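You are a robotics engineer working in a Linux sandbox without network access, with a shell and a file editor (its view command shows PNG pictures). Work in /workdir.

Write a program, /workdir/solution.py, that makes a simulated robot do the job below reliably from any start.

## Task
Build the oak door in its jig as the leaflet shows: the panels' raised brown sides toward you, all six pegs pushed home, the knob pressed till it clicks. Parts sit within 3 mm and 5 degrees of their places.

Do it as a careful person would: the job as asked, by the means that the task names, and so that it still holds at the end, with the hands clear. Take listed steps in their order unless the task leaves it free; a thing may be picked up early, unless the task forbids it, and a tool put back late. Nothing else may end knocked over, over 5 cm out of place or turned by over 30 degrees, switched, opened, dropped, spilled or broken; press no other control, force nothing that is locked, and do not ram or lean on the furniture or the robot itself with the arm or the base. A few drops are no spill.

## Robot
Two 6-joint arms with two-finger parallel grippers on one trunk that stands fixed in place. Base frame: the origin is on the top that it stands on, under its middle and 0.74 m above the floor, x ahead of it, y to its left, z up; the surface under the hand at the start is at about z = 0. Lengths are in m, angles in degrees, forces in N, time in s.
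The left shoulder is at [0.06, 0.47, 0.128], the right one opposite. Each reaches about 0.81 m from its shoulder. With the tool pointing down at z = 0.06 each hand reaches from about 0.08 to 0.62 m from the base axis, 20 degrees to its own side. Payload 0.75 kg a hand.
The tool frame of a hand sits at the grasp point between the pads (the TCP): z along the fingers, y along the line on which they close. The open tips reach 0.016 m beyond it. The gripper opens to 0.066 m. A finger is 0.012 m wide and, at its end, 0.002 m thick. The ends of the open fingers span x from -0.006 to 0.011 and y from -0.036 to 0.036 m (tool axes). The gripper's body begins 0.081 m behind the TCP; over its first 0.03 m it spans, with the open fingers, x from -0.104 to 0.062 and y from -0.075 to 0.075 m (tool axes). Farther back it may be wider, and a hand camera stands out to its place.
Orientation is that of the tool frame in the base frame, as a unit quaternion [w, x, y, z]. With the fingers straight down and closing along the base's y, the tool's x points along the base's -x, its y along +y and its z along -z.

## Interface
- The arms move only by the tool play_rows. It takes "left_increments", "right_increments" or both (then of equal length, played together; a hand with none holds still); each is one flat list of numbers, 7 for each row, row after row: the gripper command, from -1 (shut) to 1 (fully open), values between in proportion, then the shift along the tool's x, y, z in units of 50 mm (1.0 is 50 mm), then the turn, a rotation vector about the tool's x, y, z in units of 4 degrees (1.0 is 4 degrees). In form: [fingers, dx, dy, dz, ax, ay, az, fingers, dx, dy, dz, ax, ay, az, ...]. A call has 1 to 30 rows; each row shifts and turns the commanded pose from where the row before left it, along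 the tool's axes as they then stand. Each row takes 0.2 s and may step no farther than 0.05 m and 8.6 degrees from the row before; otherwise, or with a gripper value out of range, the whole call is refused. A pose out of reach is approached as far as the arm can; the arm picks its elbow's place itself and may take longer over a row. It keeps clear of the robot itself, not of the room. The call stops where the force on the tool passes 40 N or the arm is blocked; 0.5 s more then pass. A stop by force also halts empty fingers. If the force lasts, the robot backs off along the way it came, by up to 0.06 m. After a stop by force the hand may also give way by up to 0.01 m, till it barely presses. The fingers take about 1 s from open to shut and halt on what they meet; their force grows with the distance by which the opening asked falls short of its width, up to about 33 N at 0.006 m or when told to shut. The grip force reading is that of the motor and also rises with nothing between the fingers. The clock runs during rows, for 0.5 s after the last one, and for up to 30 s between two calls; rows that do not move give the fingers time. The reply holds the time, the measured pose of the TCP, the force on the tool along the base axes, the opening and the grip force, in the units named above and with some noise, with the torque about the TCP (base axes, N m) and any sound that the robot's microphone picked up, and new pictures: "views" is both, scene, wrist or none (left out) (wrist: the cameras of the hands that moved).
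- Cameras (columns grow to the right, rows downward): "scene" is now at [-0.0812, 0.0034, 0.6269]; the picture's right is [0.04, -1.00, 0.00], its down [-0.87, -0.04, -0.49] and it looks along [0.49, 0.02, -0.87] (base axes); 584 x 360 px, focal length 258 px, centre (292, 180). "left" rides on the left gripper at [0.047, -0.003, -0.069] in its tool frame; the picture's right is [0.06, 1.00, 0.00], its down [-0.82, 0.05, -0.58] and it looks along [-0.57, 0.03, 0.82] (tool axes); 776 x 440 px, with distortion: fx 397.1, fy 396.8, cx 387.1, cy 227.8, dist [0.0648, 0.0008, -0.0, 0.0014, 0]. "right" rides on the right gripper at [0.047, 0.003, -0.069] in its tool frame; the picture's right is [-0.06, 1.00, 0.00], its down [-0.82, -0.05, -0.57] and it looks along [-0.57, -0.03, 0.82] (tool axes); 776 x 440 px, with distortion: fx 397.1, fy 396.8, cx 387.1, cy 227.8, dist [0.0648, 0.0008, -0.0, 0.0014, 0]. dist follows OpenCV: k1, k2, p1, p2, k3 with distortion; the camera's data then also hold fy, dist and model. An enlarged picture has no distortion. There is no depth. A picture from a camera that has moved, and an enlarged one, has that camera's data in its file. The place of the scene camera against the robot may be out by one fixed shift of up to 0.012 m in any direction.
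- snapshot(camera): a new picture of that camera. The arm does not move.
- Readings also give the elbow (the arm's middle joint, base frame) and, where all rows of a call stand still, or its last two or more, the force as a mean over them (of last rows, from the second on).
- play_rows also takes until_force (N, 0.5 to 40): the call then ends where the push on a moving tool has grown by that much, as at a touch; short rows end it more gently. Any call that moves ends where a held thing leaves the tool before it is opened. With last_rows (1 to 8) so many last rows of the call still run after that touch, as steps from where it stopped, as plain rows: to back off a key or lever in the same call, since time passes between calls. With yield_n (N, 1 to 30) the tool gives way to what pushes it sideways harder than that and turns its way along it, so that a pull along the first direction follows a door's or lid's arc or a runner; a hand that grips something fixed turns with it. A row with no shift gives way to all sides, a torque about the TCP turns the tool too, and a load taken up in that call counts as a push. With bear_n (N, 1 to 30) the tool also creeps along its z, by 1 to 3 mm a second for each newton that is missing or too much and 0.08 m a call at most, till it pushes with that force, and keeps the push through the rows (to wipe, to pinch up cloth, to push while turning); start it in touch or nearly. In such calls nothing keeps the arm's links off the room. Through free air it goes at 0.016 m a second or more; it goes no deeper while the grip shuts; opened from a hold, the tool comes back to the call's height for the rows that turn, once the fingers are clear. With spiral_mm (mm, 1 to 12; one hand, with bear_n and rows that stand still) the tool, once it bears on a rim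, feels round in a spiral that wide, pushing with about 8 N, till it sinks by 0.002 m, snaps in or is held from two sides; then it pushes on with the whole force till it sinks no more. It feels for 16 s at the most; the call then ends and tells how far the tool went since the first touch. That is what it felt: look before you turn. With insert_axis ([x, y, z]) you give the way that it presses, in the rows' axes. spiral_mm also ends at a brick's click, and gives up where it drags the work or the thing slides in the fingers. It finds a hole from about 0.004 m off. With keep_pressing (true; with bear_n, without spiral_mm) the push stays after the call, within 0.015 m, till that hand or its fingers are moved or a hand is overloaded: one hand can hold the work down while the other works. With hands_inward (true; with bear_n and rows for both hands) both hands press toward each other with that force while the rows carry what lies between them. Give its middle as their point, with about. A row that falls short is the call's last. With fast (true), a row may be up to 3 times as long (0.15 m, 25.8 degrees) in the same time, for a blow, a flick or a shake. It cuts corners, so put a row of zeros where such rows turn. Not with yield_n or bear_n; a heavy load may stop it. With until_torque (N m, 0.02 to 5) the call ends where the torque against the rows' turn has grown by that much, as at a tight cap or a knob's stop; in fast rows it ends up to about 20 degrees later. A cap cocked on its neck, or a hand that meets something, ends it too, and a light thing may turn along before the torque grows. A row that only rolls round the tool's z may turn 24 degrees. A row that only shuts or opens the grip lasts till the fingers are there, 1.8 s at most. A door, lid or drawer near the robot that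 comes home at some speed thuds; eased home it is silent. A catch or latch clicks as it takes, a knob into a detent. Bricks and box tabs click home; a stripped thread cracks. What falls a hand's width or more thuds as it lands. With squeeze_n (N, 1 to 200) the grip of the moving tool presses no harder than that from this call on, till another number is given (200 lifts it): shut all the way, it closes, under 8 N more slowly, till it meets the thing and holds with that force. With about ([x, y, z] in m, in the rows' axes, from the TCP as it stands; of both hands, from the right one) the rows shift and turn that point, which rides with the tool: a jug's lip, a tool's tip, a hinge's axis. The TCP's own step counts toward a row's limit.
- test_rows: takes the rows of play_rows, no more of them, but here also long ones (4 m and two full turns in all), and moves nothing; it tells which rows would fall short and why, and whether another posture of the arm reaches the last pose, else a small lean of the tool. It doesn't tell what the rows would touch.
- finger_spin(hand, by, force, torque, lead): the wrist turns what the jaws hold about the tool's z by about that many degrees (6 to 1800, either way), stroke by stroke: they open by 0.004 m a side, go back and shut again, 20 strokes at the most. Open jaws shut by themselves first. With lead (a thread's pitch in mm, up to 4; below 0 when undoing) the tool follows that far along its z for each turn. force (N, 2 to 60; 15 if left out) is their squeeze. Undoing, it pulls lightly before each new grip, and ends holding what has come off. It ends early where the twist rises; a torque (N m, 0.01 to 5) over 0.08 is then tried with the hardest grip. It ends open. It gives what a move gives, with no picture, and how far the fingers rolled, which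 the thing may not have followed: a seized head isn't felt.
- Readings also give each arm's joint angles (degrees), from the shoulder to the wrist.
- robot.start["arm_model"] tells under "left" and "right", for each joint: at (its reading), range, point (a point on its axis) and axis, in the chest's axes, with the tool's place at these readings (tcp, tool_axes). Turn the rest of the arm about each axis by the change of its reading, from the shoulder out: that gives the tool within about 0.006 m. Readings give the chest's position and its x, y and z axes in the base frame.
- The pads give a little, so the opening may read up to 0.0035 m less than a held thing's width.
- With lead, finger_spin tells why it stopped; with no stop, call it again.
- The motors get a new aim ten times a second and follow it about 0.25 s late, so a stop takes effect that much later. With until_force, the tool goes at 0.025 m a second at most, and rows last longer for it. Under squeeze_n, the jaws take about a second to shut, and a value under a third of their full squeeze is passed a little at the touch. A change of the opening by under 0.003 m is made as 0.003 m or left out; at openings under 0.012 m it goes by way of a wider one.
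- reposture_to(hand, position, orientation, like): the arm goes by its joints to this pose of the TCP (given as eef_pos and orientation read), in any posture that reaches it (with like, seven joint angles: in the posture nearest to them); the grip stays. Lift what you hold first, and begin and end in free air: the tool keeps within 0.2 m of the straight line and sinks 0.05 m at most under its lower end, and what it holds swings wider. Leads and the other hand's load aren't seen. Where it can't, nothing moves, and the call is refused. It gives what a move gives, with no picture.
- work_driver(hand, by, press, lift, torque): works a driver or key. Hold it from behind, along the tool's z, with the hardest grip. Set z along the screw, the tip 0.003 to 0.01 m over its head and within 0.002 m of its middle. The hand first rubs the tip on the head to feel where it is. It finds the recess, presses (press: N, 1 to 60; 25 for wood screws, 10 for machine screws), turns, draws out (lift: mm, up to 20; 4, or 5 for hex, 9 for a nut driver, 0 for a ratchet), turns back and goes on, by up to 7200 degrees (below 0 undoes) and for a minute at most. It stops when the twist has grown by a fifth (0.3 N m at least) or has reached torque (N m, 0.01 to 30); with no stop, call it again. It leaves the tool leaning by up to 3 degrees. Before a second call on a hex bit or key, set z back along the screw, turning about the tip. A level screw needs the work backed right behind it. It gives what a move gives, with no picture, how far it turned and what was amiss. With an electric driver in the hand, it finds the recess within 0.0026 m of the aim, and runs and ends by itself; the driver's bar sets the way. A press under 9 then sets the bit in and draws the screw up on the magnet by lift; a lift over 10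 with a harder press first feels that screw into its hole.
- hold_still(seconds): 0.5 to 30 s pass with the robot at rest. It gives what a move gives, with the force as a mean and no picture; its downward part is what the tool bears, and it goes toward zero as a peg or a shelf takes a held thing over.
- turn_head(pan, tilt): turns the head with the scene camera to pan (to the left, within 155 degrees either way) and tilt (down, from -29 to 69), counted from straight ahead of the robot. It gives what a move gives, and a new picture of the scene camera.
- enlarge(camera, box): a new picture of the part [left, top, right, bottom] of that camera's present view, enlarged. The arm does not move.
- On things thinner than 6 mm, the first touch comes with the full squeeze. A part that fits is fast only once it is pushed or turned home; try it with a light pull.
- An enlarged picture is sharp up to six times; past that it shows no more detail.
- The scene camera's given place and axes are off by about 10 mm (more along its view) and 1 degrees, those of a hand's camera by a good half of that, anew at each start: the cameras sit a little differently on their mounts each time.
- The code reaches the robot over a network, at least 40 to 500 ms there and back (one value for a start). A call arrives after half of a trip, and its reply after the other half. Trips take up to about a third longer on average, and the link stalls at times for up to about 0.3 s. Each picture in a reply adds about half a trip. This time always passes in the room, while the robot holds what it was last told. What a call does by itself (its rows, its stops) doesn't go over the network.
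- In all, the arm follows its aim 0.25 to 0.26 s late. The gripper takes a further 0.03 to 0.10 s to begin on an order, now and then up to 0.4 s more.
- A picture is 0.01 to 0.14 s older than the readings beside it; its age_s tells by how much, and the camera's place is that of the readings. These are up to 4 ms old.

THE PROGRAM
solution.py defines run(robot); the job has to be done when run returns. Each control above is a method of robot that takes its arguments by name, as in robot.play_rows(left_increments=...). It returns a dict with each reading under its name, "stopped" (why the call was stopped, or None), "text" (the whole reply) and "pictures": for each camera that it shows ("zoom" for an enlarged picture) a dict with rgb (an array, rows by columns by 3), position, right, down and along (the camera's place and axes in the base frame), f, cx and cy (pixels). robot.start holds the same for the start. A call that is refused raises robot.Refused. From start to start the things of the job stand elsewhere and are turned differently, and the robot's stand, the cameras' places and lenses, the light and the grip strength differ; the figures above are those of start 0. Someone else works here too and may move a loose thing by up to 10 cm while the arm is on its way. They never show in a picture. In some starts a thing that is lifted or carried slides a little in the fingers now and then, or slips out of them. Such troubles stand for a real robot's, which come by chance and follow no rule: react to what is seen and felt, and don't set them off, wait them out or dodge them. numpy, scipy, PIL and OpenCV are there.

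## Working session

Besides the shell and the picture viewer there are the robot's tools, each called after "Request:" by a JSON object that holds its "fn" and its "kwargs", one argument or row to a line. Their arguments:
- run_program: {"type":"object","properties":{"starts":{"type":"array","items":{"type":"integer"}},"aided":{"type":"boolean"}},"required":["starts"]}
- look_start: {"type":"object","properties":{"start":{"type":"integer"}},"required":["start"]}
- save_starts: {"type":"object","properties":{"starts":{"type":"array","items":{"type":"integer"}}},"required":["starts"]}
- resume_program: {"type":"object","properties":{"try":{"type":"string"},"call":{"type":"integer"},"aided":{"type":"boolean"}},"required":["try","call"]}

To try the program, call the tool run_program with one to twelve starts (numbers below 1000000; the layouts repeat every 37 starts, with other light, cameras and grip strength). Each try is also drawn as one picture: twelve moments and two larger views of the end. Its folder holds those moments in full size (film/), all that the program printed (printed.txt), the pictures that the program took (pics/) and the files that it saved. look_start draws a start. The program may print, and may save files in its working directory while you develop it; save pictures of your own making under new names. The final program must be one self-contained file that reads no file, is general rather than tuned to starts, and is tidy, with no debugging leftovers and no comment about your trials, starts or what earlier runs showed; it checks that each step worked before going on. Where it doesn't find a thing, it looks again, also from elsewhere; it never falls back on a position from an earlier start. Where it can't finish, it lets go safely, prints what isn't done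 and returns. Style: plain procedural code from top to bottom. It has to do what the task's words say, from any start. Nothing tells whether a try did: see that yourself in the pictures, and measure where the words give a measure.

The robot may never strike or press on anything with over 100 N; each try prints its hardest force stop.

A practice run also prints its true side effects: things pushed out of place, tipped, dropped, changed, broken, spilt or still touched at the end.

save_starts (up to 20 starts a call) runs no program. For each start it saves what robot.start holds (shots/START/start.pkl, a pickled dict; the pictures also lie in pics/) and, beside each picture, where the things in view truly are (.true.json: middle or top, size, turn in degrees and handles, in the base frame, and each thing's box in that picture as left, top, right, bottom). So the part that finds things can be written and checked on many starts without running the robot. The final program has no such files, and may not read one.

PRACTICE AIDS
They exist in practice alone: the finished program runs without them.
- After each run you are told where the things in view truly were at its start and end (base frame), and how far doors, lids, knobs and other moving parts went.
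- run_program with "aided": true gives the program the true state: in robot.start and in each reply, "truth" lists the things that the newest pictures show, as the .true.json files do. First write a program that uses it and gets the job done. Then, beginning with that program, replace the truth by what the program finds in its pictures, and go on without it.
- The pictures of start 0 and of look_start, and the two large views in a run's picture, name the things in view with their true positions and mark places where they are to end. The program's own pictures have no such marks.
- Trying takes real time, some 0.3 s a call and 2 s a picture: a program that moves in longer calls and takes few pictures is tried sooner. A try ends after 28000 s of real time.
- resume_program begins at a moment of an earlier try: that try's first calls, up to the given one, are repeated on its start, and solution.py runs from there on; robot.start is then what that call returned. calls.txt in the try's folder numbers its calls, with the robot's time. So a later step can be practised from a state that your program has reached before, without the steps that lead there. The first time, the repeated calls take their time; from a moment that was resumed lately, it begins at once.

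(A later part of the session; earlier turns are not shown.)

```bash
cd /workdir; cat src/h_move.py src/m_take.py
```

```text
# ---------------------------------------------------------------- moving the arms
# A joint sags under weight and only starts once its command leads by its friction, so commands are given that lead.

SAG = np.array([0, 0.175, 0.08, 0.5, 0.3, 0]) * DEG
GIVE = np.array([0.3, 0.17, 0.14, 0.75, 0.42, 1.5]) * DEG
FRICTION = np.array([0.14, 0.8, 0.32, 0.15, 0.22, 0.19]) * DEG
LANDING = np.array([0.45, 0.55, 0.35]) * MM
PARK = {"left": np.array([10, -28, 105, 0, 95, 0]) * DEG, "right": np.array([-10, -28, 105, 0, 95, 0]) * DEG}


class Setback(Exception):
    """A step did not go as planned."""


def new_arm(hand, start):
    wrist = node(np.eye(4))
    tool = node(pose((0, 0, HAND_LENGTH)), wrist)
    q = read_joints(start, hand)
    given = inv(forward(IDEAL[hand], q)) @ camera_pose(start["pictures"][hand])
    fingers = {side: [thing(hand + " finger", s, np.eye(4), tool) for s in FINGERS[side]] for side in (-1, 1)}
    limbs = [thing(hand + " limb", LIMB, np.eye(4)) for _ in range(2)]
    return Record(hand=hand, build=build_of(hand), wrist=wrist, tool=tool, given_mount=given, camera=node(given, tool),
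                  fingers=fingers, limbs=limbs, parts=fingers[-1] + fingers[1] + limbs + [thing(hand + " palm", PALM, np.eye(4), tool)],
                  q=q, aim=read_pose(start, hand), lead={1: FRICTION.copy(), -1: -FRICTION}, grip=1.0, opening=OPEN,
                  force=np.zeros(3), load=None, hold=None, barred=[], sightings=[], mount_sightings=[], known=False,
                  errors=np.zeros(18), doubt=None,
                  pedestal=thing("pedestal", PEDESTAL, pose(SHOULDER[hand] * (1, 1, 0), rot_y(-90 * DEG))))


def new_cell(robot):
    arms = {hand: new_arm(hand, robot.start) for hand in HANDS}
    cell = Record(robot=robot, arms=arms, fixtures=[], parts=[], rails=[], ghosts=[], leaflet=None, clicks=0, cleared=False,
                  random=np.random.default_rng(5), frame=[thing("post", POST, np.eye(4))] + [arm.pedestal for arm in arms.values()])
    take_readings(cell, robot.start)
    return cell


def pose_arm(arm):
    """Set the arm's nodes to its readings."""
    T, points, axes = chain(arm.build, arm.q)
    arm.wrist.local = T @ inv(arm.tool.local)
    for side, parts in arm.fingers.items():
        for part in parts:
            part.local = pose((0, side * arm.opening / 2, 0))
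    for limb, a, b in zip(arm.limbs, points[1:3], points[2:4]):
        limb.local = frame(a, axes[1], b - a)


def take_readings(cell, reply):
    cell.clicks += any(line.startswith("heard") and ("click" in line or "snap" in line) for line in reply["text"].splitlines())
    for hand, arm in cell.arms.items():
        arm.q, arm.opening = read_joints(reply, hand), reply[hand + "_opening"]
        arm.force = np.array(reply[hand + "_ft_force"])
        pose_arm(arm)


def scene_of(cell):
    return cell.fixtures + cell.parts + cell.frame + ([cell.leaflet] if cell.leaflet else [])


def robot_of(cell):
    return [part for arm in cell.arms.values() for part in arm.parts]


def other_arm(cell, arm):
    return cell.arms[OTHER[arm.hand]]


def sag(arm, q):
    return -SAG * weight_torques(arm.build, q, arm.load.mass if arm.load else 0.0)


def resting_command(arm, q):
    return q + sag(arm, q) + (arm.lead[1] + arm.lead[-1]) / 2


def command_afresh(cell, arm):
    """Tell the arm to stay where it is, so that its commanded pose is known again."""
    q = resting_command(arm, arm.q)
    T = forward(IDEAL[arm.hand], q)
    x, y, z, w = Rotation.from_matrix(T[:3, :3]).as_quat().tolist()
    try:
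        take_readings(cell, cell.robot.reposture_to(hand=arm.hand, position=T[:3, 3].tolist(), orientation=[w, x, y, z],
                                                    like=np.insert(q * MIRROR[arm.hand] / DEG, 2, 0).tolist()))
        arm.aim = T
    except cell.robot.Refused:
        arm.aim = forward(IDEAL[arm.hand], arm.q)


def play(cell, arm, commands):
    """Play joint commands as rows. Raises a Setback where the robot stops them."""
    aims = [arm.aim]
    for q in commands:
        T, before = forward(IDEAL[arm.hand], q), aims[-1]
        step = gap(before, T)
        count = 1 + int(max(norm(step[:3]) / 0.048, norm(step[3:]) / (8.4 * DEG)))
        aims += [nudged(before, step * (k + 1) / count) for k in range(count)]
    for first in range(0, len(aims) - 1, 30):
        batch = aims[first:first + 31]
        rows = []
        for a, b in zip(batch, batch[1:]):
            step = inv(a) @ b
            rows += [arm.grip] + (step[:3, 3] / 0.05).tolist() + (rotvec(step) / (4 * DEG)).tolist()
        reply = cell.robot.play_rows(**{arm.hand + "_increments": rows}, views="none")
        arm.aim = batch[-1]
        take_readings(cell, reply)
        if reply["stopped"]:
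            command_afresh(cell, arm)
            raise Setback("the %s arm was stopped: %s" % (arm.hand, reply["stopped"]))


def paced(way, pace):
    """The way cut into rows of at most pace, eased in and out."""
    lengths = [max(travel(a, b), 0.3 * (norm((b - a)[3:]) + 0.7 * norm((b - a)[:3]))) for a, b in zip(way, way[1:])]
    marks = np.r_[0, np.cumsum(lengths)]
    count = int(marks[-1] / pace + 2)
    speeds = np.minimum(1, np.minimum(np.arange(count) + 1, count - np.arange(count)) / 2.5)
    at = np.cumsum(speeds) / speeds.sum() * marks[-1]
    return np.column_stack([np.interp(at, marks, joint) for joint in np.array(way).T])


def follow(cell, arm, way, pace=0.04, free=True, boost=0.0):
    """Go along the joint sets from where the arm is, with boost more on the commands. Gives how far the joints fell short."""
    begin = arm.q
    rows = paced([begin] + list(way), pace)
    reached, heading, commands = begin.copy(), np.zeros(6), []
    for q in rows:
        moves = np.abs(q - reached) > 0.025 * DEG
        heading = np.where(moves, np.sign(q - reached), heading)
        reached = np.where(moves, q, reached)
        lead = np.where(heading > 0, arm.lead[1], np.where(heading < 0, arm.lead[-1], (arm.lead[1] + arm.lead[-1]) / 2))
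        commands.append(q + sag(arm, q) + lead + boost)
    play(cell, arm, commands + [commands[-1], resting_command(arm, rows[-1])])
    short = rows[-1] - arm.q
    if free and travel(rows[-1], arm.q) > 0.03:
        log("held back", rows[-1] / DEG, short / DEG)
        arm.barred.append(rows[-1])
        command_afresh(cell, arm)
        raise Setback("the %s arm was held back" % arm.hand)
    if free and arm.q[2] > STRETCHED:
        learn_leads(arm, heading, short, np.abs(arm.q - begin) < 0.02 * DEG)
    return short


def learn_leads(arm, heading, short, stuck):
    """Mend the joints' leads by the outcome of a move through free air."""
    lesson = np.clip(np.where(stuck, short + 0.25 * FRICTION * heading, 0.6 * short), -0.6 * DEG, 0.6 * DEG)
    for side in (-1, 1):
        arm.lead[side] += lesson * np.where(heading == side, 1, np.where(heading == 0, 0, 0.3))
    middle = np.clip((arm.lead[1] + arm.lead[-1]) / 2, -1.2 * DEG, 1.2 * DEG)
    half = np.clip((arm.lead[1] - arm.lead[-1]) / 2, 0.3 * FRICTION, 2.2 * FRICTION)
    arm.lead = {1: middle + half, -1: middle - half}


def relax(cell, arm):
    """Stop pushing on whatever the hand touches."""
    play(cell, arm, [resting_command(arm, arm.q)])


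def line_to(arm, goal, begin=None):
    """The joint sets along the straight way of the tool to the goal, or None."""
    begin = place(arm.tool) if begin is None else begin
    step = gap(begin, goal)
    count = 1 + int(max(norm(step[:3]) / 0.008, norm(step[3:]) / (3 * DEG)))
    way = [posture(arm.build, nudged(begin, step * k / count), -2 * DEG) for k in range(count + 1)]
    if any(q is None for q in way) or np.abs(np.diff(way, axis=0)).max() > 14 * DEG:
        return None
    return way[1:]


def slide(cell, arm, goal, pace=0.012, free=True, via=None):
    legs = [line_to(arm, goal)] if via is None else [line_to(arm, via), line_to(arm, goal, via)]
    if None in legs:
        raise Setback("the %s arm can't move straight there" % arm.hand)
    follow(cell, arm, sum(legs, []), pace, free)


def miss_of(arm, goal, point):
    """The shift at the point (given at the goal), and the turn, that the tool lacks to be at the goal."""
    T = place(arm.tool)
    return np.r_[point - apply(T @ inv(goal), point), gap(T, goal)[3:]]


def step_toward(arm, goal, point, weights):
    """The joint set for a small step to the goal. Large joints that would add more error than they mend stay at rest."""
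    miss = miss_of(arm, goal, point)
    rates, best = weights @ joint_rates(arm.build, arm.q, point - miss[:3]), None
    for resting in ((), (0,), (1,), (1, 2), (0, 1), (0, 1, 2)):
        used = rates * [j not in resting for j in range(6)]
        step = np.linalg.solve(used.T @ used + 1e-5 * np.eye(6), used.T @ weights @ miss)
        cost = norm(used @ step - weights @ miss) ** 2 + sum(LANDING[j] ** 2 for j in range(3) if j not in resting)
        if best is None or cost < best[0]:
            best = cost, step
    return arm.q + best[1]


def miss_weights(lever, axis=None):
    """Weighs a turn as the shift that it makes at that distance, and a shift along the axis lightly."""
    weights = np.diag([1.0, 1.0, 1.0, lever, lever, lever])
    if axis is not None:
        weights[:3, :3] -= 0.7 * np.outer(axis, axis)
    return weights


def home_in(cell, arm, goal, point, weights, near, tries):
    """Bring the tool to the goal in small steps, till the point (given at the goal) is that near its place."""
    for _ in range(tries):
        if norm(weights @ miss_of(arm, goal, point)) < near:
            return
        follow(cell, arm, [step_toward(arm, goal, point, weights)], 0.012)


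def feed(cell, arm, goal, point, axis, most):
    """Step the tool along the axis to the goal, at which the point is given. Held up, it pushes with up to most, or till a click."""
    force, clicks = 0, cell.clicks
    for _ in range(40):
        left = miss_of(arm, goal, point)[:3] @ axis
        if left < 1 * MM or force > most or cell.clicks > clicks:
            break
        back = -axis * max(0, left - (1 if force else 4) * MM)
        q = step_toward(arm, shifted(goal, back), point + back, miss_weights(0.04, axis))
        if force:
            play(cell, arm, [resting_command(arm, q) + GIVE * (force * axis @ joint_rates(arm.build, q, point + back)[:3])] * 2)
        else:
            follow(cell, arm, [q], 0.006, False)
        log(" feed", force, mm(miss_of(arm, goal, point)), "F", arm.force)
        if left - miss_of(arm, goal, point)[:3] @ axis < min(left / 2, (2 if force else 1.2) * MM):
            force += 3 if force < 12 else 4
    relax(cell, arm)


def feel_round(cell, arm, goal, point, axis):
    """Push lightly toward the goal and lead the point round in a widening spiral, mostly by the wrist, till it sinks."""
    left = miss_of(arm, goal, point)[:3] @ axis
    q = step_toward(arm, shifted(goal, -axis * left), point - axis * left, miss_weights(0.04, axis))
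    rates, use = joint_rates(arm.build, q, point - axis * left)[:3], np.array([0.12, 0, 0.08, 1, 1, 0])
    across = miss_weights(0, axis)[:3, :3] @ rates * use
    turns = use[:, None] * across.T @ np.linalg.inv(across @ across.T + 0.015 ** 2 * np.eye(3))
    middle = resting_command(arm, q) + GIVE * (3 * axis @ rates)
    for first in range(0, 56, 14):
        steps = np.array([turns @ rot(axis * k * 51 * DEG) @ unit(np.cross(axis, EZ)) * (0.8 + k / 18) * MM for k in range(first, first + 15)])
        play(cell, arm, middle + steps[1:] + FRICTION * np.sign(np.diff(steps, axis=0)) * (np.ptp(steps, axis=0) > 0.12 * DEG))
        log(" feel", first, mm(miss_of(arm, goal, point)))
        if left - miss_of(arm, goal, point)[:3] @ axis > 3.5 * MM:
            return


def set_fingers(cell, arm, opening):
    arm.grip = float(np.clip(2 * opening / OPEN - 1, -1, 1))
    for _ in range(3):
        before = arm.opening
        take_readings(cell, cell.robot.play_rows(**{arm.hand + "_increments": [arm.grip, 0, 0, 0, 0, 0, 0] * 2}, views="none"))
        if abs(arm.opening - before) < 0.3 * MM or abs(arm.opening - opening) < 1 * MM:
            return


def space_for(cell, arm, without=(), opening=None):
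    things = [t for t in scene_of(cell) + other_arm(cell, arm).parts if t is not arm.load and all(t is not u for u in without)]
    load = apply(inv(place(arm.tool)) @ place(arm.load), arm.load.skin) if arm.load else None
    return space_of(arm, things, arm.opening if opening is None else opening, load)


def travel_to(cell, arm, goal):
    """Go to the joint set by a way that keeps clear of all that is known."""
    space = space_for(cell, arm)
    for margin in (0.03, 0.018) if arm.known else (0.06, 0.04):
        way = clear_way(space, arm.q, goal, margin)
        if way:
            return follow(cell, arm, way[1:], 0.03 if arm.load else 0.042)
    log("no way", arm.q / DEG, goal / DEG, clearance(space, arm.q) / MM, clearance(space, goal) / MM)
    raise Setback("the %s arm found no clear way" % arm.hand)


def park(cell, arm):
    if travel(arm.q, PARK[arm.hand]) > 0.03:
        travel_to(cell, arm, PARK[arm.hand])


# ---------------------------------------------------------------- taking a part and carrying it

def fit_part(cell, part, views, spread):
    """Fit the part near where it is thought to be. Gives how well the views then bear it out, from 0 to 1."""
    size = norm(part.shape.high - part.shape.low)
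    before = part.local
    spread = spread * ((1, 1, 1, 0, 1, 1) if is_round(part) else 1)
    swing = spread[:3].max() + spread[3:].max() * min(size, 0.12) / 4
    reach = int(np.clip(max(2 * swing * v.f / norm(place(v.camera)[:3, 3] - place(part)[:3, 3]) for v in views), 8, 70))
    result = fit(views, [part], scene_of(cell), [(part, spread)], (reach, 20, 8, 4) if reach > 36 else (reach, 8, 4),
                 3 if is_round(part) else 6)
    log("  fit", part.name, round(result.overall, 2), round(result.weakest, 2), result.total, mm(gap(before, part.local)), "sd", mm(np.sqrt(np.diag(result.covariance))))
    return min(result.overall, 0.35 + result.weakest) if result.total >= 20 else 0.0


def locate(cell, part, views, close, wide):
    """Fit the part within the close spread and, where that doesn't convince, the wide one. Unless made out, it stays put."""
    before = part.local
    best = fit_part(cell, part, views, close), part.local
    if best[0] < (0.5 if is_round(part) else 0.6):
        part.local = before
        fit_part(cell, part, views, wide)
        second = fit_part(cell, part, views, close), part.local
        best = second if second[0] > best[0] + 0.08 else best
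    part.local = best[1] if best[0] > 0.42 else before
    return best[0] > 0.42


def best_fit(cell, part, views, starts, spread):
    """Fit the part from each of the poses on, and keep the best. Unless made out, it stays put."""
    best = 0.42, place(part), False
    for T in starts:
        if best[0] < 0.88:
            put(part, T)
            best = max(best, (fit_part(cell, part, views, spread), place(part), True), key=lambda fitted: fitted[0])
    put(part, best[1])
    return best[2]


def refit(cell, part, views, shift, turn):
    """Locate a resting part, which is least likely to be off in height."""
    upright = np.abs(place(part)[2, :3]) > 0.9
    return locate(cell, part, views, *[slack(np.where(upright, shift / 3, shift) * k, turn * k) for k in (1, 2.5)])


def hold_slack(arm, shift, turn):
    """How far the load may have moved in the fingers: hardly along their line, and mostly round it."""
    along = np.arange(3) == arm.hold.closing
    return slack(np.where(along, min(shift / 2.5, 0.8), shift), np.where(along, turn, min(turn / 2.5, 1.6)))


def unload(arm, lost):
    part, arm.load = arm.load, None
    if part and part.parent is arm.tool:
        attach(part, None)
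        part.lost, part.rest = lost, part.rest if lost else place(part)


def holds(arm):
    return abs(arm.opening - arm.hold.width + 1.0 * MM) < 4.5 * MM


def check_hold(arm):
    if arm.load and not holds(arm):
        name = arm.load.name
        unload(arm, True)
        raise Setback("the %s is not between the fingers" % name)


def head_zoom(part):
    return {"stile": 2.0, "rail": 3.3, "panel": 3.0}.get(part.kind, 6.0)


def sight_load(cell, arm, mates=None, shift=2.0, turn=4.0, nose=None):
    """Find the load in the hand; with mates, as it lies against them and the fixtures, and most closely at its nose."""
    check_hold(arm)
    part, views = arm.load, [look(cell, arm)]
    if not is_round(part):
        views.append(head_look(cell, place(part)[:3, 3] - 0.04 * EZ, head_zoom(part)) if nose is None
                     else head_look(cell, nose, 1.5 * head_zoom(part)))
    seen = locate(cell, part, views, hold_slack(arm, shift, turn), hold_slack(arm, 7, 14))
    if seen and mates is not None:
        W = arm.wrist.local
        free = [(arm.wrist, slack(0.6, 0.15)), (part, hold_slack(arm, 0.8, 1.5))]
        fit(views, [part] + mates + cell.fixtures, scene_of(cell), free, (5, 4), 5)
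        T = place(part)
        log("  wrist", mm(gap(W, arm.wrist.local)))
        arm.wrist.local = W
        put(part, T)
    snap(views, cell)
    return seen


def shut_on(cell, arm, part, g):
    set_fingers(cell, arm, 0)
    log("  shut", arm.opening / MM)
    T = inv(place(arm.tool)) @ place(part)
    line = T[:3, g.closing] * np.sign(T[1, g.closing])
    middle = apply(T, g.middle)
    T = shifted(turned_about(T, middle, np.cross(line, EY)), -middle[1] * EY)
    arm.load, arm.hold, part.parent, part.local, part.steady = part, g, arm.tool, T, False
    check_hold(arm)


def reach_in(cell, arm, part, g, likeness):
    """Bring the open fingers round the part, looking at it on the way."""
    arm.grip, expected = 2 * g.opening / OPEN - 1, place(part)
    goal = posture(arm.build, backed(expected @ likeness @ g.pose, stand_off(part)))
    if goal is None:
        raise Setback("the %s is out of reach" % part.name)
    travel_to(cell, arm, goal)
    for back in (stand_off(part), 0.02, 0):
        if back < stand_off(part):
            T = backed(place(part) @ likeness @ g.pose, back)
            slide(cell, arm, T, free=back > 0)
            home_in(cell, arm, T, apply(T, TIP), miss_weights(0.04), 1.5 * MM, 2)
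        view = look(cell, arm)
        seen = refit(cell, part, [view], *((2.5, 2.5) if back == stand_off(part) else (1.0, 1.0)))
        astray = norm(gap(place(arm.tool), backed(place(part) @ likeness @ g.pose, back))[:3]) > (0.012 if back else 0.004)
        if astray or not seen:
            snap([view], cell)
            part.lost = not seen and holder_of(cell, part) is None
            arm.barred += [arm.q] * (apart(part, expected, place(part)) < 0.005)
            slide(cell, arm, backed(place(arm.tool), stand_off(part) - back), free=False)
            raise Setback("the fingers don't find the %s where it was" % part.name)
    snap([view], cell)
    log("  at grip", mm(gap(place(arm.tool), place(part) @ likeness @ g.pose)))


def take(cell, arm, part, g, likeness, share=1.0):
    """Grip the part and bring it that share of its way out; where it won't come, put it back."""
    part.rest = place(part)
    reach_in(cell, arm, part, g, likeness)
    put(part, place(part) @ likeness)
    shift = way_out(cell, part) * share
    shut_on(cell, arm, part, g)
    begin = place(arm.tool)
    for _ in range(2):
        slide(cell, arm, shifted(begin, shift), 0.008, free=False)
        if (shift - gap(begin, place(arm.tool))[:3]) @ unit(shift) < (3.5 if is_round(part) else 8) * MM:
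            return sight_load(cell, arm)
    arm.barred.append(arm.q)
    slide(cell, arm, begin, 0.006, free=False)
    let_go(cell, arm, part)
    raise Setback("the %s won't come out" % part.name)


def draw_forward(cell, part):
    """Draw a peg partly out of its rack, which gives the fingers room for other grips. Tells whether that could be done."""
    shift = way_out(cell, part)
    if part.kind != "peg" or norm(shift * (1, 1, 0)) < 0.024:
        return False
    found = [(taking, arm, part.grips[k]) for arm in cell.arms.values()
             for k, taking in takings(cell, arm, part, place(part), 0.38 * shift, range(len(part.grips))).items()]
    if found:
        taking, arm, g = max(found, key=lambda choice: choice[0].merit)
        take(cell, arm, part, g, taking.likeness, 0.38)
        let_go(cell, arm, part)
        refit(cell, part, [look(cell, arm)], 2, 3)
    return bool(found)


def tool_for(arm, P):
    """The tool's pose at which its load is at P."""
    return P @ inv(arm.load.local)


def carry_to(cell, arm, P, mates=None):
    goal = posture(arm.build, tool_for(arm, P))
    if goal is None:
        raise Setback("the %s can't be brought to its place with this hold" % arm.load.name)
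    travel_to(cell, arm, goal)
    if not sight_load(cell, arm, mates):
        raise Setback("the %s can't be made out in the hand" % arm.load.name)


def let_go(cell, arm, part):
    """Open the fingers a little and draw them back."""
    set_fingers(cell, arm, min(arm.hold.opening, arm.hold.width + 0.01))
    unload(arm, False)
    slide(cell, arm, backed(place(arm.tool), stand_off(part) * 0.7), free=False)


def lay_down(cell, arm, P):
    part = arm.load
    carry_to(cell, arm, shifted(P, 0.025 * EZ))
    slide(cell, arm, tool_for(arm, shifted(P, 0.004 * EZ)), 0.008)
    slide(cell, arm, tool_for(arm, shifted(P, -0.001 * EZ)), 0.003, free=False)
    let_go(cell, arm, part)
    put(part, P)
    view = look(cell, arm)
    part.lost = not refit(cell, part, [view], 3, 5)
    snap([view], cell)


def pass_on(cell, giver, plan):
    part, taker = giver.load, other_arm(cell, giver)
    carry_to(cell, giver, plan.meeting)
    reach_in(cell, taker, part, plan.second, np.eye(4))
    shut_on(cell, taker, part, plan.second)
    set_fingers(cell, giver, giver.hold.opening)
    giver.load = None
    slide(cell, giver, backed(place(giver.tool), stand_off(part)), free=False)
    park(cell, giver)
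    sight_load(cell, taker)


def best_plan(cell, part, seats):
    """The best way to get the part toward a seat: straight there, or by way of the table or the other hand."""
    takes, puts = direct_plans(cell, part, seats)
    (merit, k), hand = max(((best_pair(takes[hand], puts[hand]), hand) for hand in HANDS), key=lambda pair: pair[0][0])
    plans = []
    if k is not None:
        plans.append(Record(merit=merit + 2, arm=cell.arms[hand], grip=part.grips[k], take=takes[hand][k], put=puts[hand][k], meeting=None))
    if merit < max([p.merit for found in puts.values() for p in found.values()], default=0) - 1.2:
        plans.append(None if part.kind == "panel" else table_plan(cell, part, takes, puts))
        plans.append(passing_plan(cell, part, takes, puts) if part.kind in ("panel", "stile") else None)
    return max((p for p in plans if p), key=lambda p: p.merit, default=None)


def carry_out(cell, part, plan):
    """Gives the arm that then holds the part, if it is not laid down."""
    log("PLAN", part.name, plan.arm.hand, plan.put.seat.name, plan.meeting is not None, plan.merit, "grip", plan.grip.closing, plan.grip.middle / MM, "tool z", (plan.put.pose @ plan.grip.pose)[:3, 2])
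    if plan.arm.load is not part:
        take(cell, plan.arm, part, plan.grip, plan.take.likeness)
    if plan.meeting is not None:
        pass_on(cell, plan.arm, plan)
    elif plan.put.seat.name == "table":
        lay_down(cell, plan.arm, plan.put.pose)
    return holder_of(cell, part)


def park_free_arms(cell):
    for arm in cell.arms.values():
        if arm.load is None:
            park(cell, arm)
```

```bash
cd /workdir; grep -n "" runs/022_start18/log.txt | awk -F'[: ]+' '($2>=8 && $2<=46)' | cut -c1-170 | head -60; cat dev/exp1.py | head -70; cat dev/util.py
```

```text
_seat_part=seat_part
def seat_part(cell,part,seats):
    _seat_part(cell,part,seats);checkpoint(cell,part.name.replace(' ',''))
_survey=survey
def survey(cell):
    if 'STATE' not in globals(): _survey(cell);checkpoint(cell,'start')
_new_cell=new_cell
def new_cell(robot): return restore(robot,STATE) if 'STATE' in globals() else _new_cell(robot)
_recover=recover
def recover(cell):
    checkpoint(cell,'setback');_recover(cell)
_run=run
def run(robot):
    try: _run(Counted(robot));log('END')
    except Exception: log('CRASH',traceback.format_exc()[-900:])
import pickle,traceback,time,zlib,base64
def dump(name,**what):
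    robot=what['cell'].robot;what['cell'].robot=None
    vs=[v for k,l in what.items() if k.endswith('views') for v in l];old=[v.image for v in vs]
    for v in vs: v.image=v.image if v.image.dtype==np.uint8 else cv2.imencode('.png',np.rint(v.image).astype(np.uint8))[1]
    pickle.dump(what,open(name+'.pkl','wb'))
    for v,o in zip(vs[::-1],old[::-1]): v.image=o
    what['cell'].robot=robot
def undump(path):
    w=pickle.load(open(path,'rb'))
    for k,l in w.items():
        if k.endswith('views'):
            for v in l:
                if v.image.dtype==np.uint8: v.image=cv2.imdecode(v.image,1).astype(np.float32)
    return w
LOGF=[];DEV=Record(calls=0,t=0,snaps=0,truth={},last=None)
def log(*a):
    if not LOGF: LOGF.append(open('log.txt','a'))
    print('%d/%.0f'%(DEV.calls,DEV.t),*[' '.join('%g'%v for v in np.round(x,2).ravel()).join('[]') if isinstance(x,np.ndarray) else np.round(x,2) if isinstance(x,float) else x for x in a],file=LOGF[0],flush=True)
def mm(g): return np.round(g/slack(1,1),1)
class Counted:
    def __init__(s,r): s.r=r;s.start=r.start;s.Refused=r.Refused
    def __getattr__(s,n):
        def f(**k):
            DEV.calls+=1;o=getattr(s.r,n)(**k);DEV.t=o.get('time',DEV.t);DEV.last=o
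            for l in o.get('text','').splitlines():
                if 'sound' in l.lower() or 'hear' in l.lower(): log('   HEARD',l[:100])
            if o.get('stopped'): log('   STOP',o['stopped'])
            return o
        return f
def snap(views,cell):
    """overlay picture for the developer"""
    ims=[]
    for view in views:
        im=np.clip(view.image,0,255).astype(np.uint8)
        s=edge_samples(view,cell.parts+cell.fixtures,scene_of(cell),5)
        if len(s.owner):
            sc,off=edge_profiles(s,4);ok=(sc*(np.abs(off)<1.5)).max(1)>0.25
            for p,o in zip(s.pixels,ok): cv2.circle(im,tuple(int(round(v*16)) for v in p),14,(0,60,255) if o else (255,0,0),-1,cv2.LINE_AA,4)
        cv2.putText(im,str(DEV.calls),(5,25),0,0.9,(255,255,0),2)
        ims.append(cv2.resize(im,(776,440)))
    for k,im in enumerate(ims): cv2.imwrite('snap%04d.jpg'%(DEV.calls-len(ims)+1+k),im[...,::-1],[1,88])
MOVES=[]
_play=play
def play(cell,arm,commands):
    q0=arm.q;_play(cell,arm,commands);r=DEV.last
    MOVES.append((DEV.calls,arm.hand,q0,arm.q,np.array(commands),np.r_[r[arm.hand+'_ft_force'],r[arm.hand+'_moment']],arm.load.mass if arm.load else 0,dict(arm.lead)))
def checkpoint(cell,name):
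    pickle.dump(MOVES,open('moves.pkl','wb'))
    r=cell.robot;cell.robot=None;open('cp_%s_%d.bin'%(name,DEV.calls),'wb').write(zlib.compress(pickle.dumps((cell,{k:dict(p,rgb=np.zeros(p['rgb'].shape,np.uint8)) for k,p in r.start['pictures'].items()}))));cell.robot=r
def restore(robot,blob):
    cell,pics=pickle.loads(zlib.decompress(base64.b64decode(blob)));cell.robot=robot;robot.start=dict(robot.start,pictures=pics);return cell
_restore=restore
def restore(robot,blob):
    cell=_restore(robot,blob)
    for p in cell.parts:
        p.pokes=getattr(p,'pokes',0)
        if p.seat is not None and not hasattr(p.seat,'play'): p.seat.play=0.0
    return cell
def truth_of(name):
    return [t for t in (DEV.last.get('truth') or []) if name in str(t)]
LESSONS=[]
_learn=learn_leads
def learn_leads(arm,heading,short,stuck):
    LESSONS.append((DEV.calls,arm.hand,MOVES[-1][2],arm.q,heading,short,stuck,{k:v.copy() for k,v in arm.lead.items()},arm.load.mass if arm.load else 0));_learn(arm,heading,short,stuck)
    pickle.dump(LESSONS,open('lessons.pkl','wb'))
```

```bash
cd /workdir; ls runs/022_start18 | grep -v snap | tr '\n' ' '; echo; awk -F'/' '($1>=12 && $1<=46)' runs/022_start18/log.txt | grep -v "  fit" | cut -c1-170 | head -40; echo ----; awk -F'/' '($1>=380 && $1<=402)' runs/022_start18/log.txt | cut -c1-170 | head -60
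```

```text
calls.txt cp_knob_704.bin cp_peg1_108.bin cp_peg2_171.bin cp_peg3_207.bin cp_peg3_314.bin cp_peg4_360.bin cp_peg5_491.bin cp_peg5_741.bin cp_peg6_610.bin cp_setback_17.bin cp_setback_252.bin cp_setback_277.bin cp_setback_40.bin cp_setback_402.bin cp_setback_528.bin cp_setback_647.bin film film.png lessons.pkl log.txt moves.pkl pics printed.txt solution.py 
12/917   shut 13.3
17/930 SETBACK the peg 1 won't come out
20/939  seated knob stile True [-0.2 0.5 -0.3 0.3 -0.1 0.3]
26/939 PLAN peg 1 left hole False 3.77 grip 1 [-10 0 0] tool z [0.66 -0.01 -0.75]
33/961   at grip [0.3 -0.4 1.1 -0.2 0.1 0.2]
35/964   shut 13.5
40/977 SETBACK the peg 1 won't come out
43/986  seated knob stile True [-0.2 0.5 -0.3 0.3 -0.1 0.3]
----
382/1703  lined up [-0.7 -0.1 0.8 -0.6 -0.1 0]
383/1705  feed 0 [38 -0.7 0.5 -0 -0.2 -0.2] F [-0.1 2.2 -1.7]
384/1707  feed 0 [36.8 0.2 0.2 0.3 -0.3 -0] F [0.9 -3.8 1.1]
385/1708  feed 3 [34.3 -0.6 -0.5 0.2 0.1 0] F [0.1 -0.4 -1.3]
386/1710  feed 3 [33.6 -0.8 -0.5 0.2 0.1 -0] F [0.2 -0.4 -2]
388/1710   fit knob stile 0.0 0.0 0 [0 0 0 0 0 0] sd [2.5 0.5 0.3 0.1 1 0.8]
388/1710   fit knob stile 0.97 0.95 37 [-0.2 0 0 0 0 0.2] sd [0.4 0.5 0.3 0.1 1 0.2]
388/1710   fit peg 5 0.91 0.67 89 [0.6 -0 0.1 0.1 -0.1 -0.2] sd [0.1 0.1 0.6 0 1.2 0.5]
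388/1710  in hole [-24 1.7 1.4 -0.2 -1.4 -0] lean [4.1 -0 0.2 0 1.7 0.2]
389/1715  feel 0 [30.4 0.3 1.6 0.7 0.1 0.1]
390/1717  feed 0 [29.3 -0 0.8 0.1 -0.2 0.1] F [0.1 -2.8 0.6]
391/1718  feed 3 [28.4 -0.3 0.6 0.1 -0.2 0.1] F [-1.4 0.6 -3]
392/1719  feed 6 [24.3 -1.8 -0.1 -0 0.3 -0.1] F [-1.6 -0.7 -2.4]
393/1720  feed 6 [24 -1.5 -0.2 0.1 0.3 -0.1] F [-2.8 -3.4 -0.4]
395/1721   fit knob stile 0.0 0.0 0 [0 0 0 0 0 0] sd [2.5 0.5 0.3 0.1 1 0.8]
395/1721   fit knob stile 0.0 0.0 0 [4.5 -0 -0.1 -0 -0.3 -0] sd [2.5 0.5 0.3 0.1 1 0.8]
395/1721   fit knob stile 0.58 0.32 129 [0.1 -0 0 0 0.4 0.1] sd [0.1 0.5 0.3 0.1 0.2 0.1]
395/1721   fit peg 5 0.87 0.64 76 [-0.1 0.1 0.1 -0 -0.2 0.1] sd [0.1 0.1 0.6 0 1.2 0.6]
395/1721  in hole [-11 2 0.6 -0.1 -0.4 -0.2] lean [0 -0 0.1 0 0.4 0.1]
397/1726    HEARD heard: thud
400/1728   fit peg 5 0.15 0.14 53 [4.8 0.1 0.1 -0 -0.1 -0.1] sd [0.2 0.5 0.7 0 1.2 1.1]
400/1728   fit peg 5 0.16 0.16 88 [-0.2 -0.2 0.1 0 0 0.2] sd [0.3 0.3 0.8 0 1.2 1.1]
400/1728   fit peg 5 0.12 0.14 104 [-1.2 -0.3 0.1 0 0 0.2] sd [0.3 0.4 0.8 0 1.2 1.2]
400/1728   fit peg 5 0.14 0.08 106 [1.7 -0.5 0.1 0 0.1 0.1] sd [0.2 0.4 0.8 0 1.2 1.1]
400/1728   fit peg 5 0.14 0.14 90 [-0.1 0.1 -0 -0 -0 0.1] sd [0.3 0.4 0.8 0 1.2 1.1]
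400/1728   fit peg 5 0.21 0.2 112 [-4.1 0.2 -0.2 -0 -0.3 -0.2] sd [0.2 0.3 0.7 0 1.2 1]
400/1728   fit peg 5 0.21 0.13 107 [2.1 0.1 -0 0 0.1 -0.1] sd [0.2 0.3 0.8 0 1.2 1.1]
400/1728   fit peg 5 0.2 0.21 115 [3.8 0.3 -0 -0 -0 -0] sd [0.2 0.3 0.7 0 1.2 1]
400/1728  seated peg 5 False [-11.6 1.3 -0 -0.1 -0.1 -0.1]
400/1728 HOME peg 5 False [('stile', [0.299, -0.019, 0.205])]
402/1738 SETBACK the peg 5 has moved
```

```bash
cd /workdir; cat src/c_shapes.py src/d_kit.py | cut -c1-190; cat dev/snaps.py; ./py dev/snaps.py 022_start18 388 395 399 400
```

```text
# ---------------------------------------------------------------- shapes (given in mm, kept in m)
# A shape is a union of convex solids, with points sampled along their edges and round their holes.

TABLE, PINE, BOARD, OAK, BURL, WALNUT, BRASS, BLACK, HOLE, PAPER = range(10)
COLOUR = np.log([[104, 130, 104], [240, 208, 146], [205, 156, 96], [244, 216, 208], [206, 138, 100],
                 [104, 66, 48], [214, 146, 70], [42, 42, 42], [84, 62, 52], [250, 250, 245]])


def solid(corners, material):
    corners = np.array(corners, float) * MM
    planes = []
    for plane in ConvexHull(corners).equations:
        if all(np.abs(plane - p).max() > 1e-6 for p in planes):
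            planes.append(plane)
    planes = np.array(planes)
    middle = (corners.min(0) + corners.max(0)) / 2
    return Record(corners=corners, normals=planes[:, :3], offsets=-planes[:, 3], material=material,
                  middle=middle, radius=np.linalg.norm(corners - middle, axis=1).max())


def corners_of(*sides):
    return list(itertools.product(*sides))


def box(xs, ys, zs, material):
    return solid(corners_of(xs, ys, zs), material)


def about(middle, half):
    return middle - half, middle + half


def turned_solid(profile, material, sides=16):
    """A convex solid round the x axis, from pairs of x and radius."""
    angles = (np.arange(sides) + 0.5) * 2 * math.pi / sides
    grow = 1 + 0.5 * (1 - math.cos(math.pi / sides))
    return solid([(x, r * grow * math.cos(a), r * grow * math.sin(a)) for x, r in profile for a in angles], material)


def solid_edges(s):
    on = np.abs(s.corners @ s.normals.T - s.offsets) < 1e-6
    for i, j in itertools.combinations(range(len(s.normals)), 2):
        shared = s.corners[on[:, i] & on[:, j]]
        if len(shared) >= 2:
            along = shared @ np.cross(s.normals[i], s.normals[j])
            if np.ptp(along) > 1e-7:
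                yield shared[along.argmin()], shared[along.argmax()], s.normals[i], s.normals[j]


def spread(count):
    """For evenly spaced samples, how many spacings each stands for when the finer ones are left out."""
    index = np.arange(count) - count // 2
    return np.where(index == 0, 4 * count, index & -index)


def shape(solids, holes=()):
    """holes: (y, z, radius, x of the face), bored along x."""
    rows = []
    for s in solids:
        for a, b, first, second in solid_edges(s):
            count = max(1, int(norm(b - a) / MM))
            for t, worth in zip((np.arange(count) + 0.5) / count, spread(count)):
                rows.append(np.r_[a + t * (b - a), unit(b - a), first, second, worth * norm(b - a) / count, 0])
    for y, z, radius, x in holes:
        for angle, worth in zip(np.arange(32) * math.pi / 16, spread(32)):
            out = np.array([0, math.cos(angle), math.sin(angle)])
            rows.append(np.r_[(np.array([x, y, z]) + radius * out) * MM, np.cross(EX, out), np.sign(x) * EX, -out,
                              max(worth, 2) * radius * MM * math.pi / 8, 1])
    rows = np.array(rows)
    corners = np.vstack([s.corners for s in solids])
    return Record(solids=solids, points=rows[:, :3], tangents=rows[:, 3:6], first=rows[:, 6:9], second=rows[:, 9:12],
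                  spacing=rows[:, 12], is_hole=rows[:, 13] > 0, low=corners.min(0), high=corners.max(0))


# ---------------------------------------------------------------- the kit
# Fixtures are given in the jig's axes: origin on the table under its middle, x away from the robot, y along it.
# A part's axes are those that it has in the finished door, with the origin at its middle.

RAIL_PITCH = 157.5 * MM
BAYS = (-RAIL_PITCH / 2, RAIL_PITCH / 2)


def jig_block(xs, ys):
    top = corners_of((xs[0] + 3, xs[1] - 3), (ys[0] + 3, ys[1] - 3), [44])
    return solid(corners_of(xs, ys, (12, 39.5)) + top, PINE)


def jig_shape():
    solids = [box((-50, 50), (-210, 210), (0, 12), BOARD)]
    for side in (-1, 1):
        solids += [jig_block(about(22 * s, 12), about(79 * side, 30)) for s in (-1, 1)]
        solids.append(jig_block((-20, 20), about(192.5 * side, 12)))
    return shape(solids)


def peg_rack_shape():
    solids = [box((0, 109), (-87.5, 87.5), (0, 6), PINE)]
    solids += [box((x, x + 19), (-87.5, 87.5), (6, 44), PINE) for x in (0, 90)]
    return shape(solids)


def stile_rack_shape():
    solids = [box((-12, 12), (-103, 103), (0, 6), PINE)]
    for y in (-115, 115):
        solids.append(box((-55, 55), about(y, 12), (0, 8), PINE))
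        solids += [box(xs, about(y, 12), (8, 18), PINE) for xs in ((-55, -40), (-20, 20), (40, 55))]
    return shape(solids)


def stand_shape():
    solids = [box(xs, (-105, 105), (0, 34), PINE) for xs in ((-105, -89.2), (-80.8, -65))]
    solids += [box((-89.2, -80.8), ys, (0, 34), PINE) for ys in ((-105, -89.5), (-60.5, -14.5), (14.5, 60.5), (89.5, 105))]
    solids += [box(xs, (-30, 30), (0, 6), PINE) for xs in ((-65, -16), (16, 59))]
    for x in (0, 75):
        solids.append(box(about(x, 16), (-80, 80), (0, 9), PINE))
        for side in (-1, 1):
            solids.append(box(about(x, 16), (65.3 * side, 80 * side), (9, 50), PINE))
            solids.append(box(about(x + 10 * side, 6), (-57.5, 57.5), (9, 18), PINE))
            solids += [box(about(x + 10 * s, 6), (57.5 * side, 65.3 * side), (9, 50), PINE) for s in (-1, 1)]
    return shape(solids)


def stile_shape(up, knob_at=None):
    """up is 1 where the groove opens upward and -1 where it opens downward."""
    solids = [box(xs, (-180, 180), (-22.5, 22.5), OAK) for xs in ((-9.5, -3.8), (3.8, 9.5))]
    solids.append(box((-3.8, 3.8), (-180, 180), (-22.5 * up, -7.5 * up), OAK))
    for side in (-1, 1):
        solids.append(box((-3.8, 3.8), (171.4 * side, 180 * side), (-7.5 * up, 22.5 * up), OAK))
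        solids.append(box((-3.8, 3.8), (13.9 * side, 143.6 * side), (-7.5 * up, 13.5 * up), OAK))
    holes = [(y, 5.5 * up, 4.2) for y in (-157.5, 0, 157.5)] + ([] if knob_at is None else [(knob_at, 2.5, 4.2)])
    return shape(solids, [hole + (x,) for hole in holes for x in (-9.5, 9.5)])


def rail_shape(grooves):
    """grooves: the sides (-1, 1) along y that have one."""
    solids = [box(xs, (-22.5, 22.5), (-62.5, 62.5), OAK) for xs in ((-9.5, -3.8), (3.8, 9.5))]
    solids.append(box((-3.8, 3.8), [side * (13.5 if side in grooves else 22.5) for side in (-1, 1)], (-62.5, 62.5), OAK))
    for end in (-1, 1):
        solids.append(solid(corners_of((-3.5, 3.5), (-13.5, 13.5), (62.5 * end, 86.5 * end))
                            + corners_of((-1.9, 1.9), (-11.2, 11.2), [90.5 * end]), OAK))
    return shape(solids, [(0, z, 4.4, x) for z in (-79.5, 79.5) for x in (-3.5, 3.5)])


def panel_shape():
    return shape([solid(corners_of((-3.2, 3.2), (-64, 64), (-67.5, 67.5)) + corners_of((-2, 2), (-62.7, 62.7), (-70.5, 70.5)), BURL),
                  solid(corners_of([-3.2], (-54.5, 54.5), (-61, 61)) + corners_of([-7.5], (-38.5, 38.5), (-45, 45)), BURL),
                  box((-9, -7.5), (-38.3, 38.3), (-44.8, 44.8), BURL), box((3.2, 5.1), (-54, 54), (-60.4, 60.4), OAK)])


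def peg_shape():
    """The origin is where the head meets the shank."""
    return shape([turned_solid([(-18, 5.8), (-16.7, 7.1), (-15.5, 7.5), (0, 7.5)], WALNUT),
                  turned_solid([(0, 3.9), (20, 3.9), (24, 2)], WALNUT, 16)])


def knob_shape():
    head = [(-26, 3), (-25.4, 7.5), (-24.2, 10.8), (-22.6, 12.5), (-20.8, 13.1), (-14.8, 13.1), (-8.8, 7.3)]
    return shape([turned_solid(head, BRASS), turned_solid([(-8.8, 7.3), (-6, 7.3)], BRASS),
                  turned_solid([(-6, 7.3), (-1, 9), (0, 9)], BRASS), turned_solid([(0, 3.9), (11, 3.9)], BRASS)])


def leaflet_shape():
    """A tent of card, in slices so that boxes round them fit it closely."""
    def level(z):
        return corners_of(about(0, 96.5 - 95 * z / 265), (-210, 210), [z])
    return shape([solid(level(z) + level(z + 53), PAPER) for z in range(0, 265, 53)])


FIXTURES = {"jig": (jig_shape(), (0, 0, 0)), "peg rack": (peg_rack_shape(), (-0.075, 0.335, 0)),
            "stile rack": (stile_rack_shape(), (0.13, 0.19, 0)), "stand": (stand_shape(), (0.01, -0.33, 0))}
PEG_HOMES = [(0.015, 0.2675 + 0.045 * i) for i in range(2)] + [(-0.075, 0.2675 + 0.045 * i) for i in range(4)]
PLAIN_STILE, KNOB_STILE = stile_shape(1), stile_shape(-1, -80)
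RAILS = {grooves: rail_shape(grooves) for grooves in ((), (-1,), (1,), (-1, 1))}
PANEL, PEG, KNOB, LEAFLET = panel_shape(), peg_shape(), knob_shape(), leaflet_shape()

import sys,glob,cv2,numpy as np
d=sys.argv[1];fs=sorted(glob.glob(f'/workdir/runs/{d}/snap*.jpg'));ns=np.array([int(f[-8:-4]) for f in fs])
ims=[cv2.imread(fs[np.abs(ns-int(a)).argmin()]) for a in sys.argv[2:]]
c=2 if len(ims)<=4 else 3;w=776 if c==2 else 520
ims=[cv2.resize(i,(w,w*440//776),interpolation=cv2.INTER_AREA) for i in ims];ims+=[ims[0]*0]*(-len(ims)%c)
cv2.imwrite('/workdir/v/a.png',np.vstack([np.hstack(ims[i:i+c]) for i in range(0,len(ims),c)]))
```

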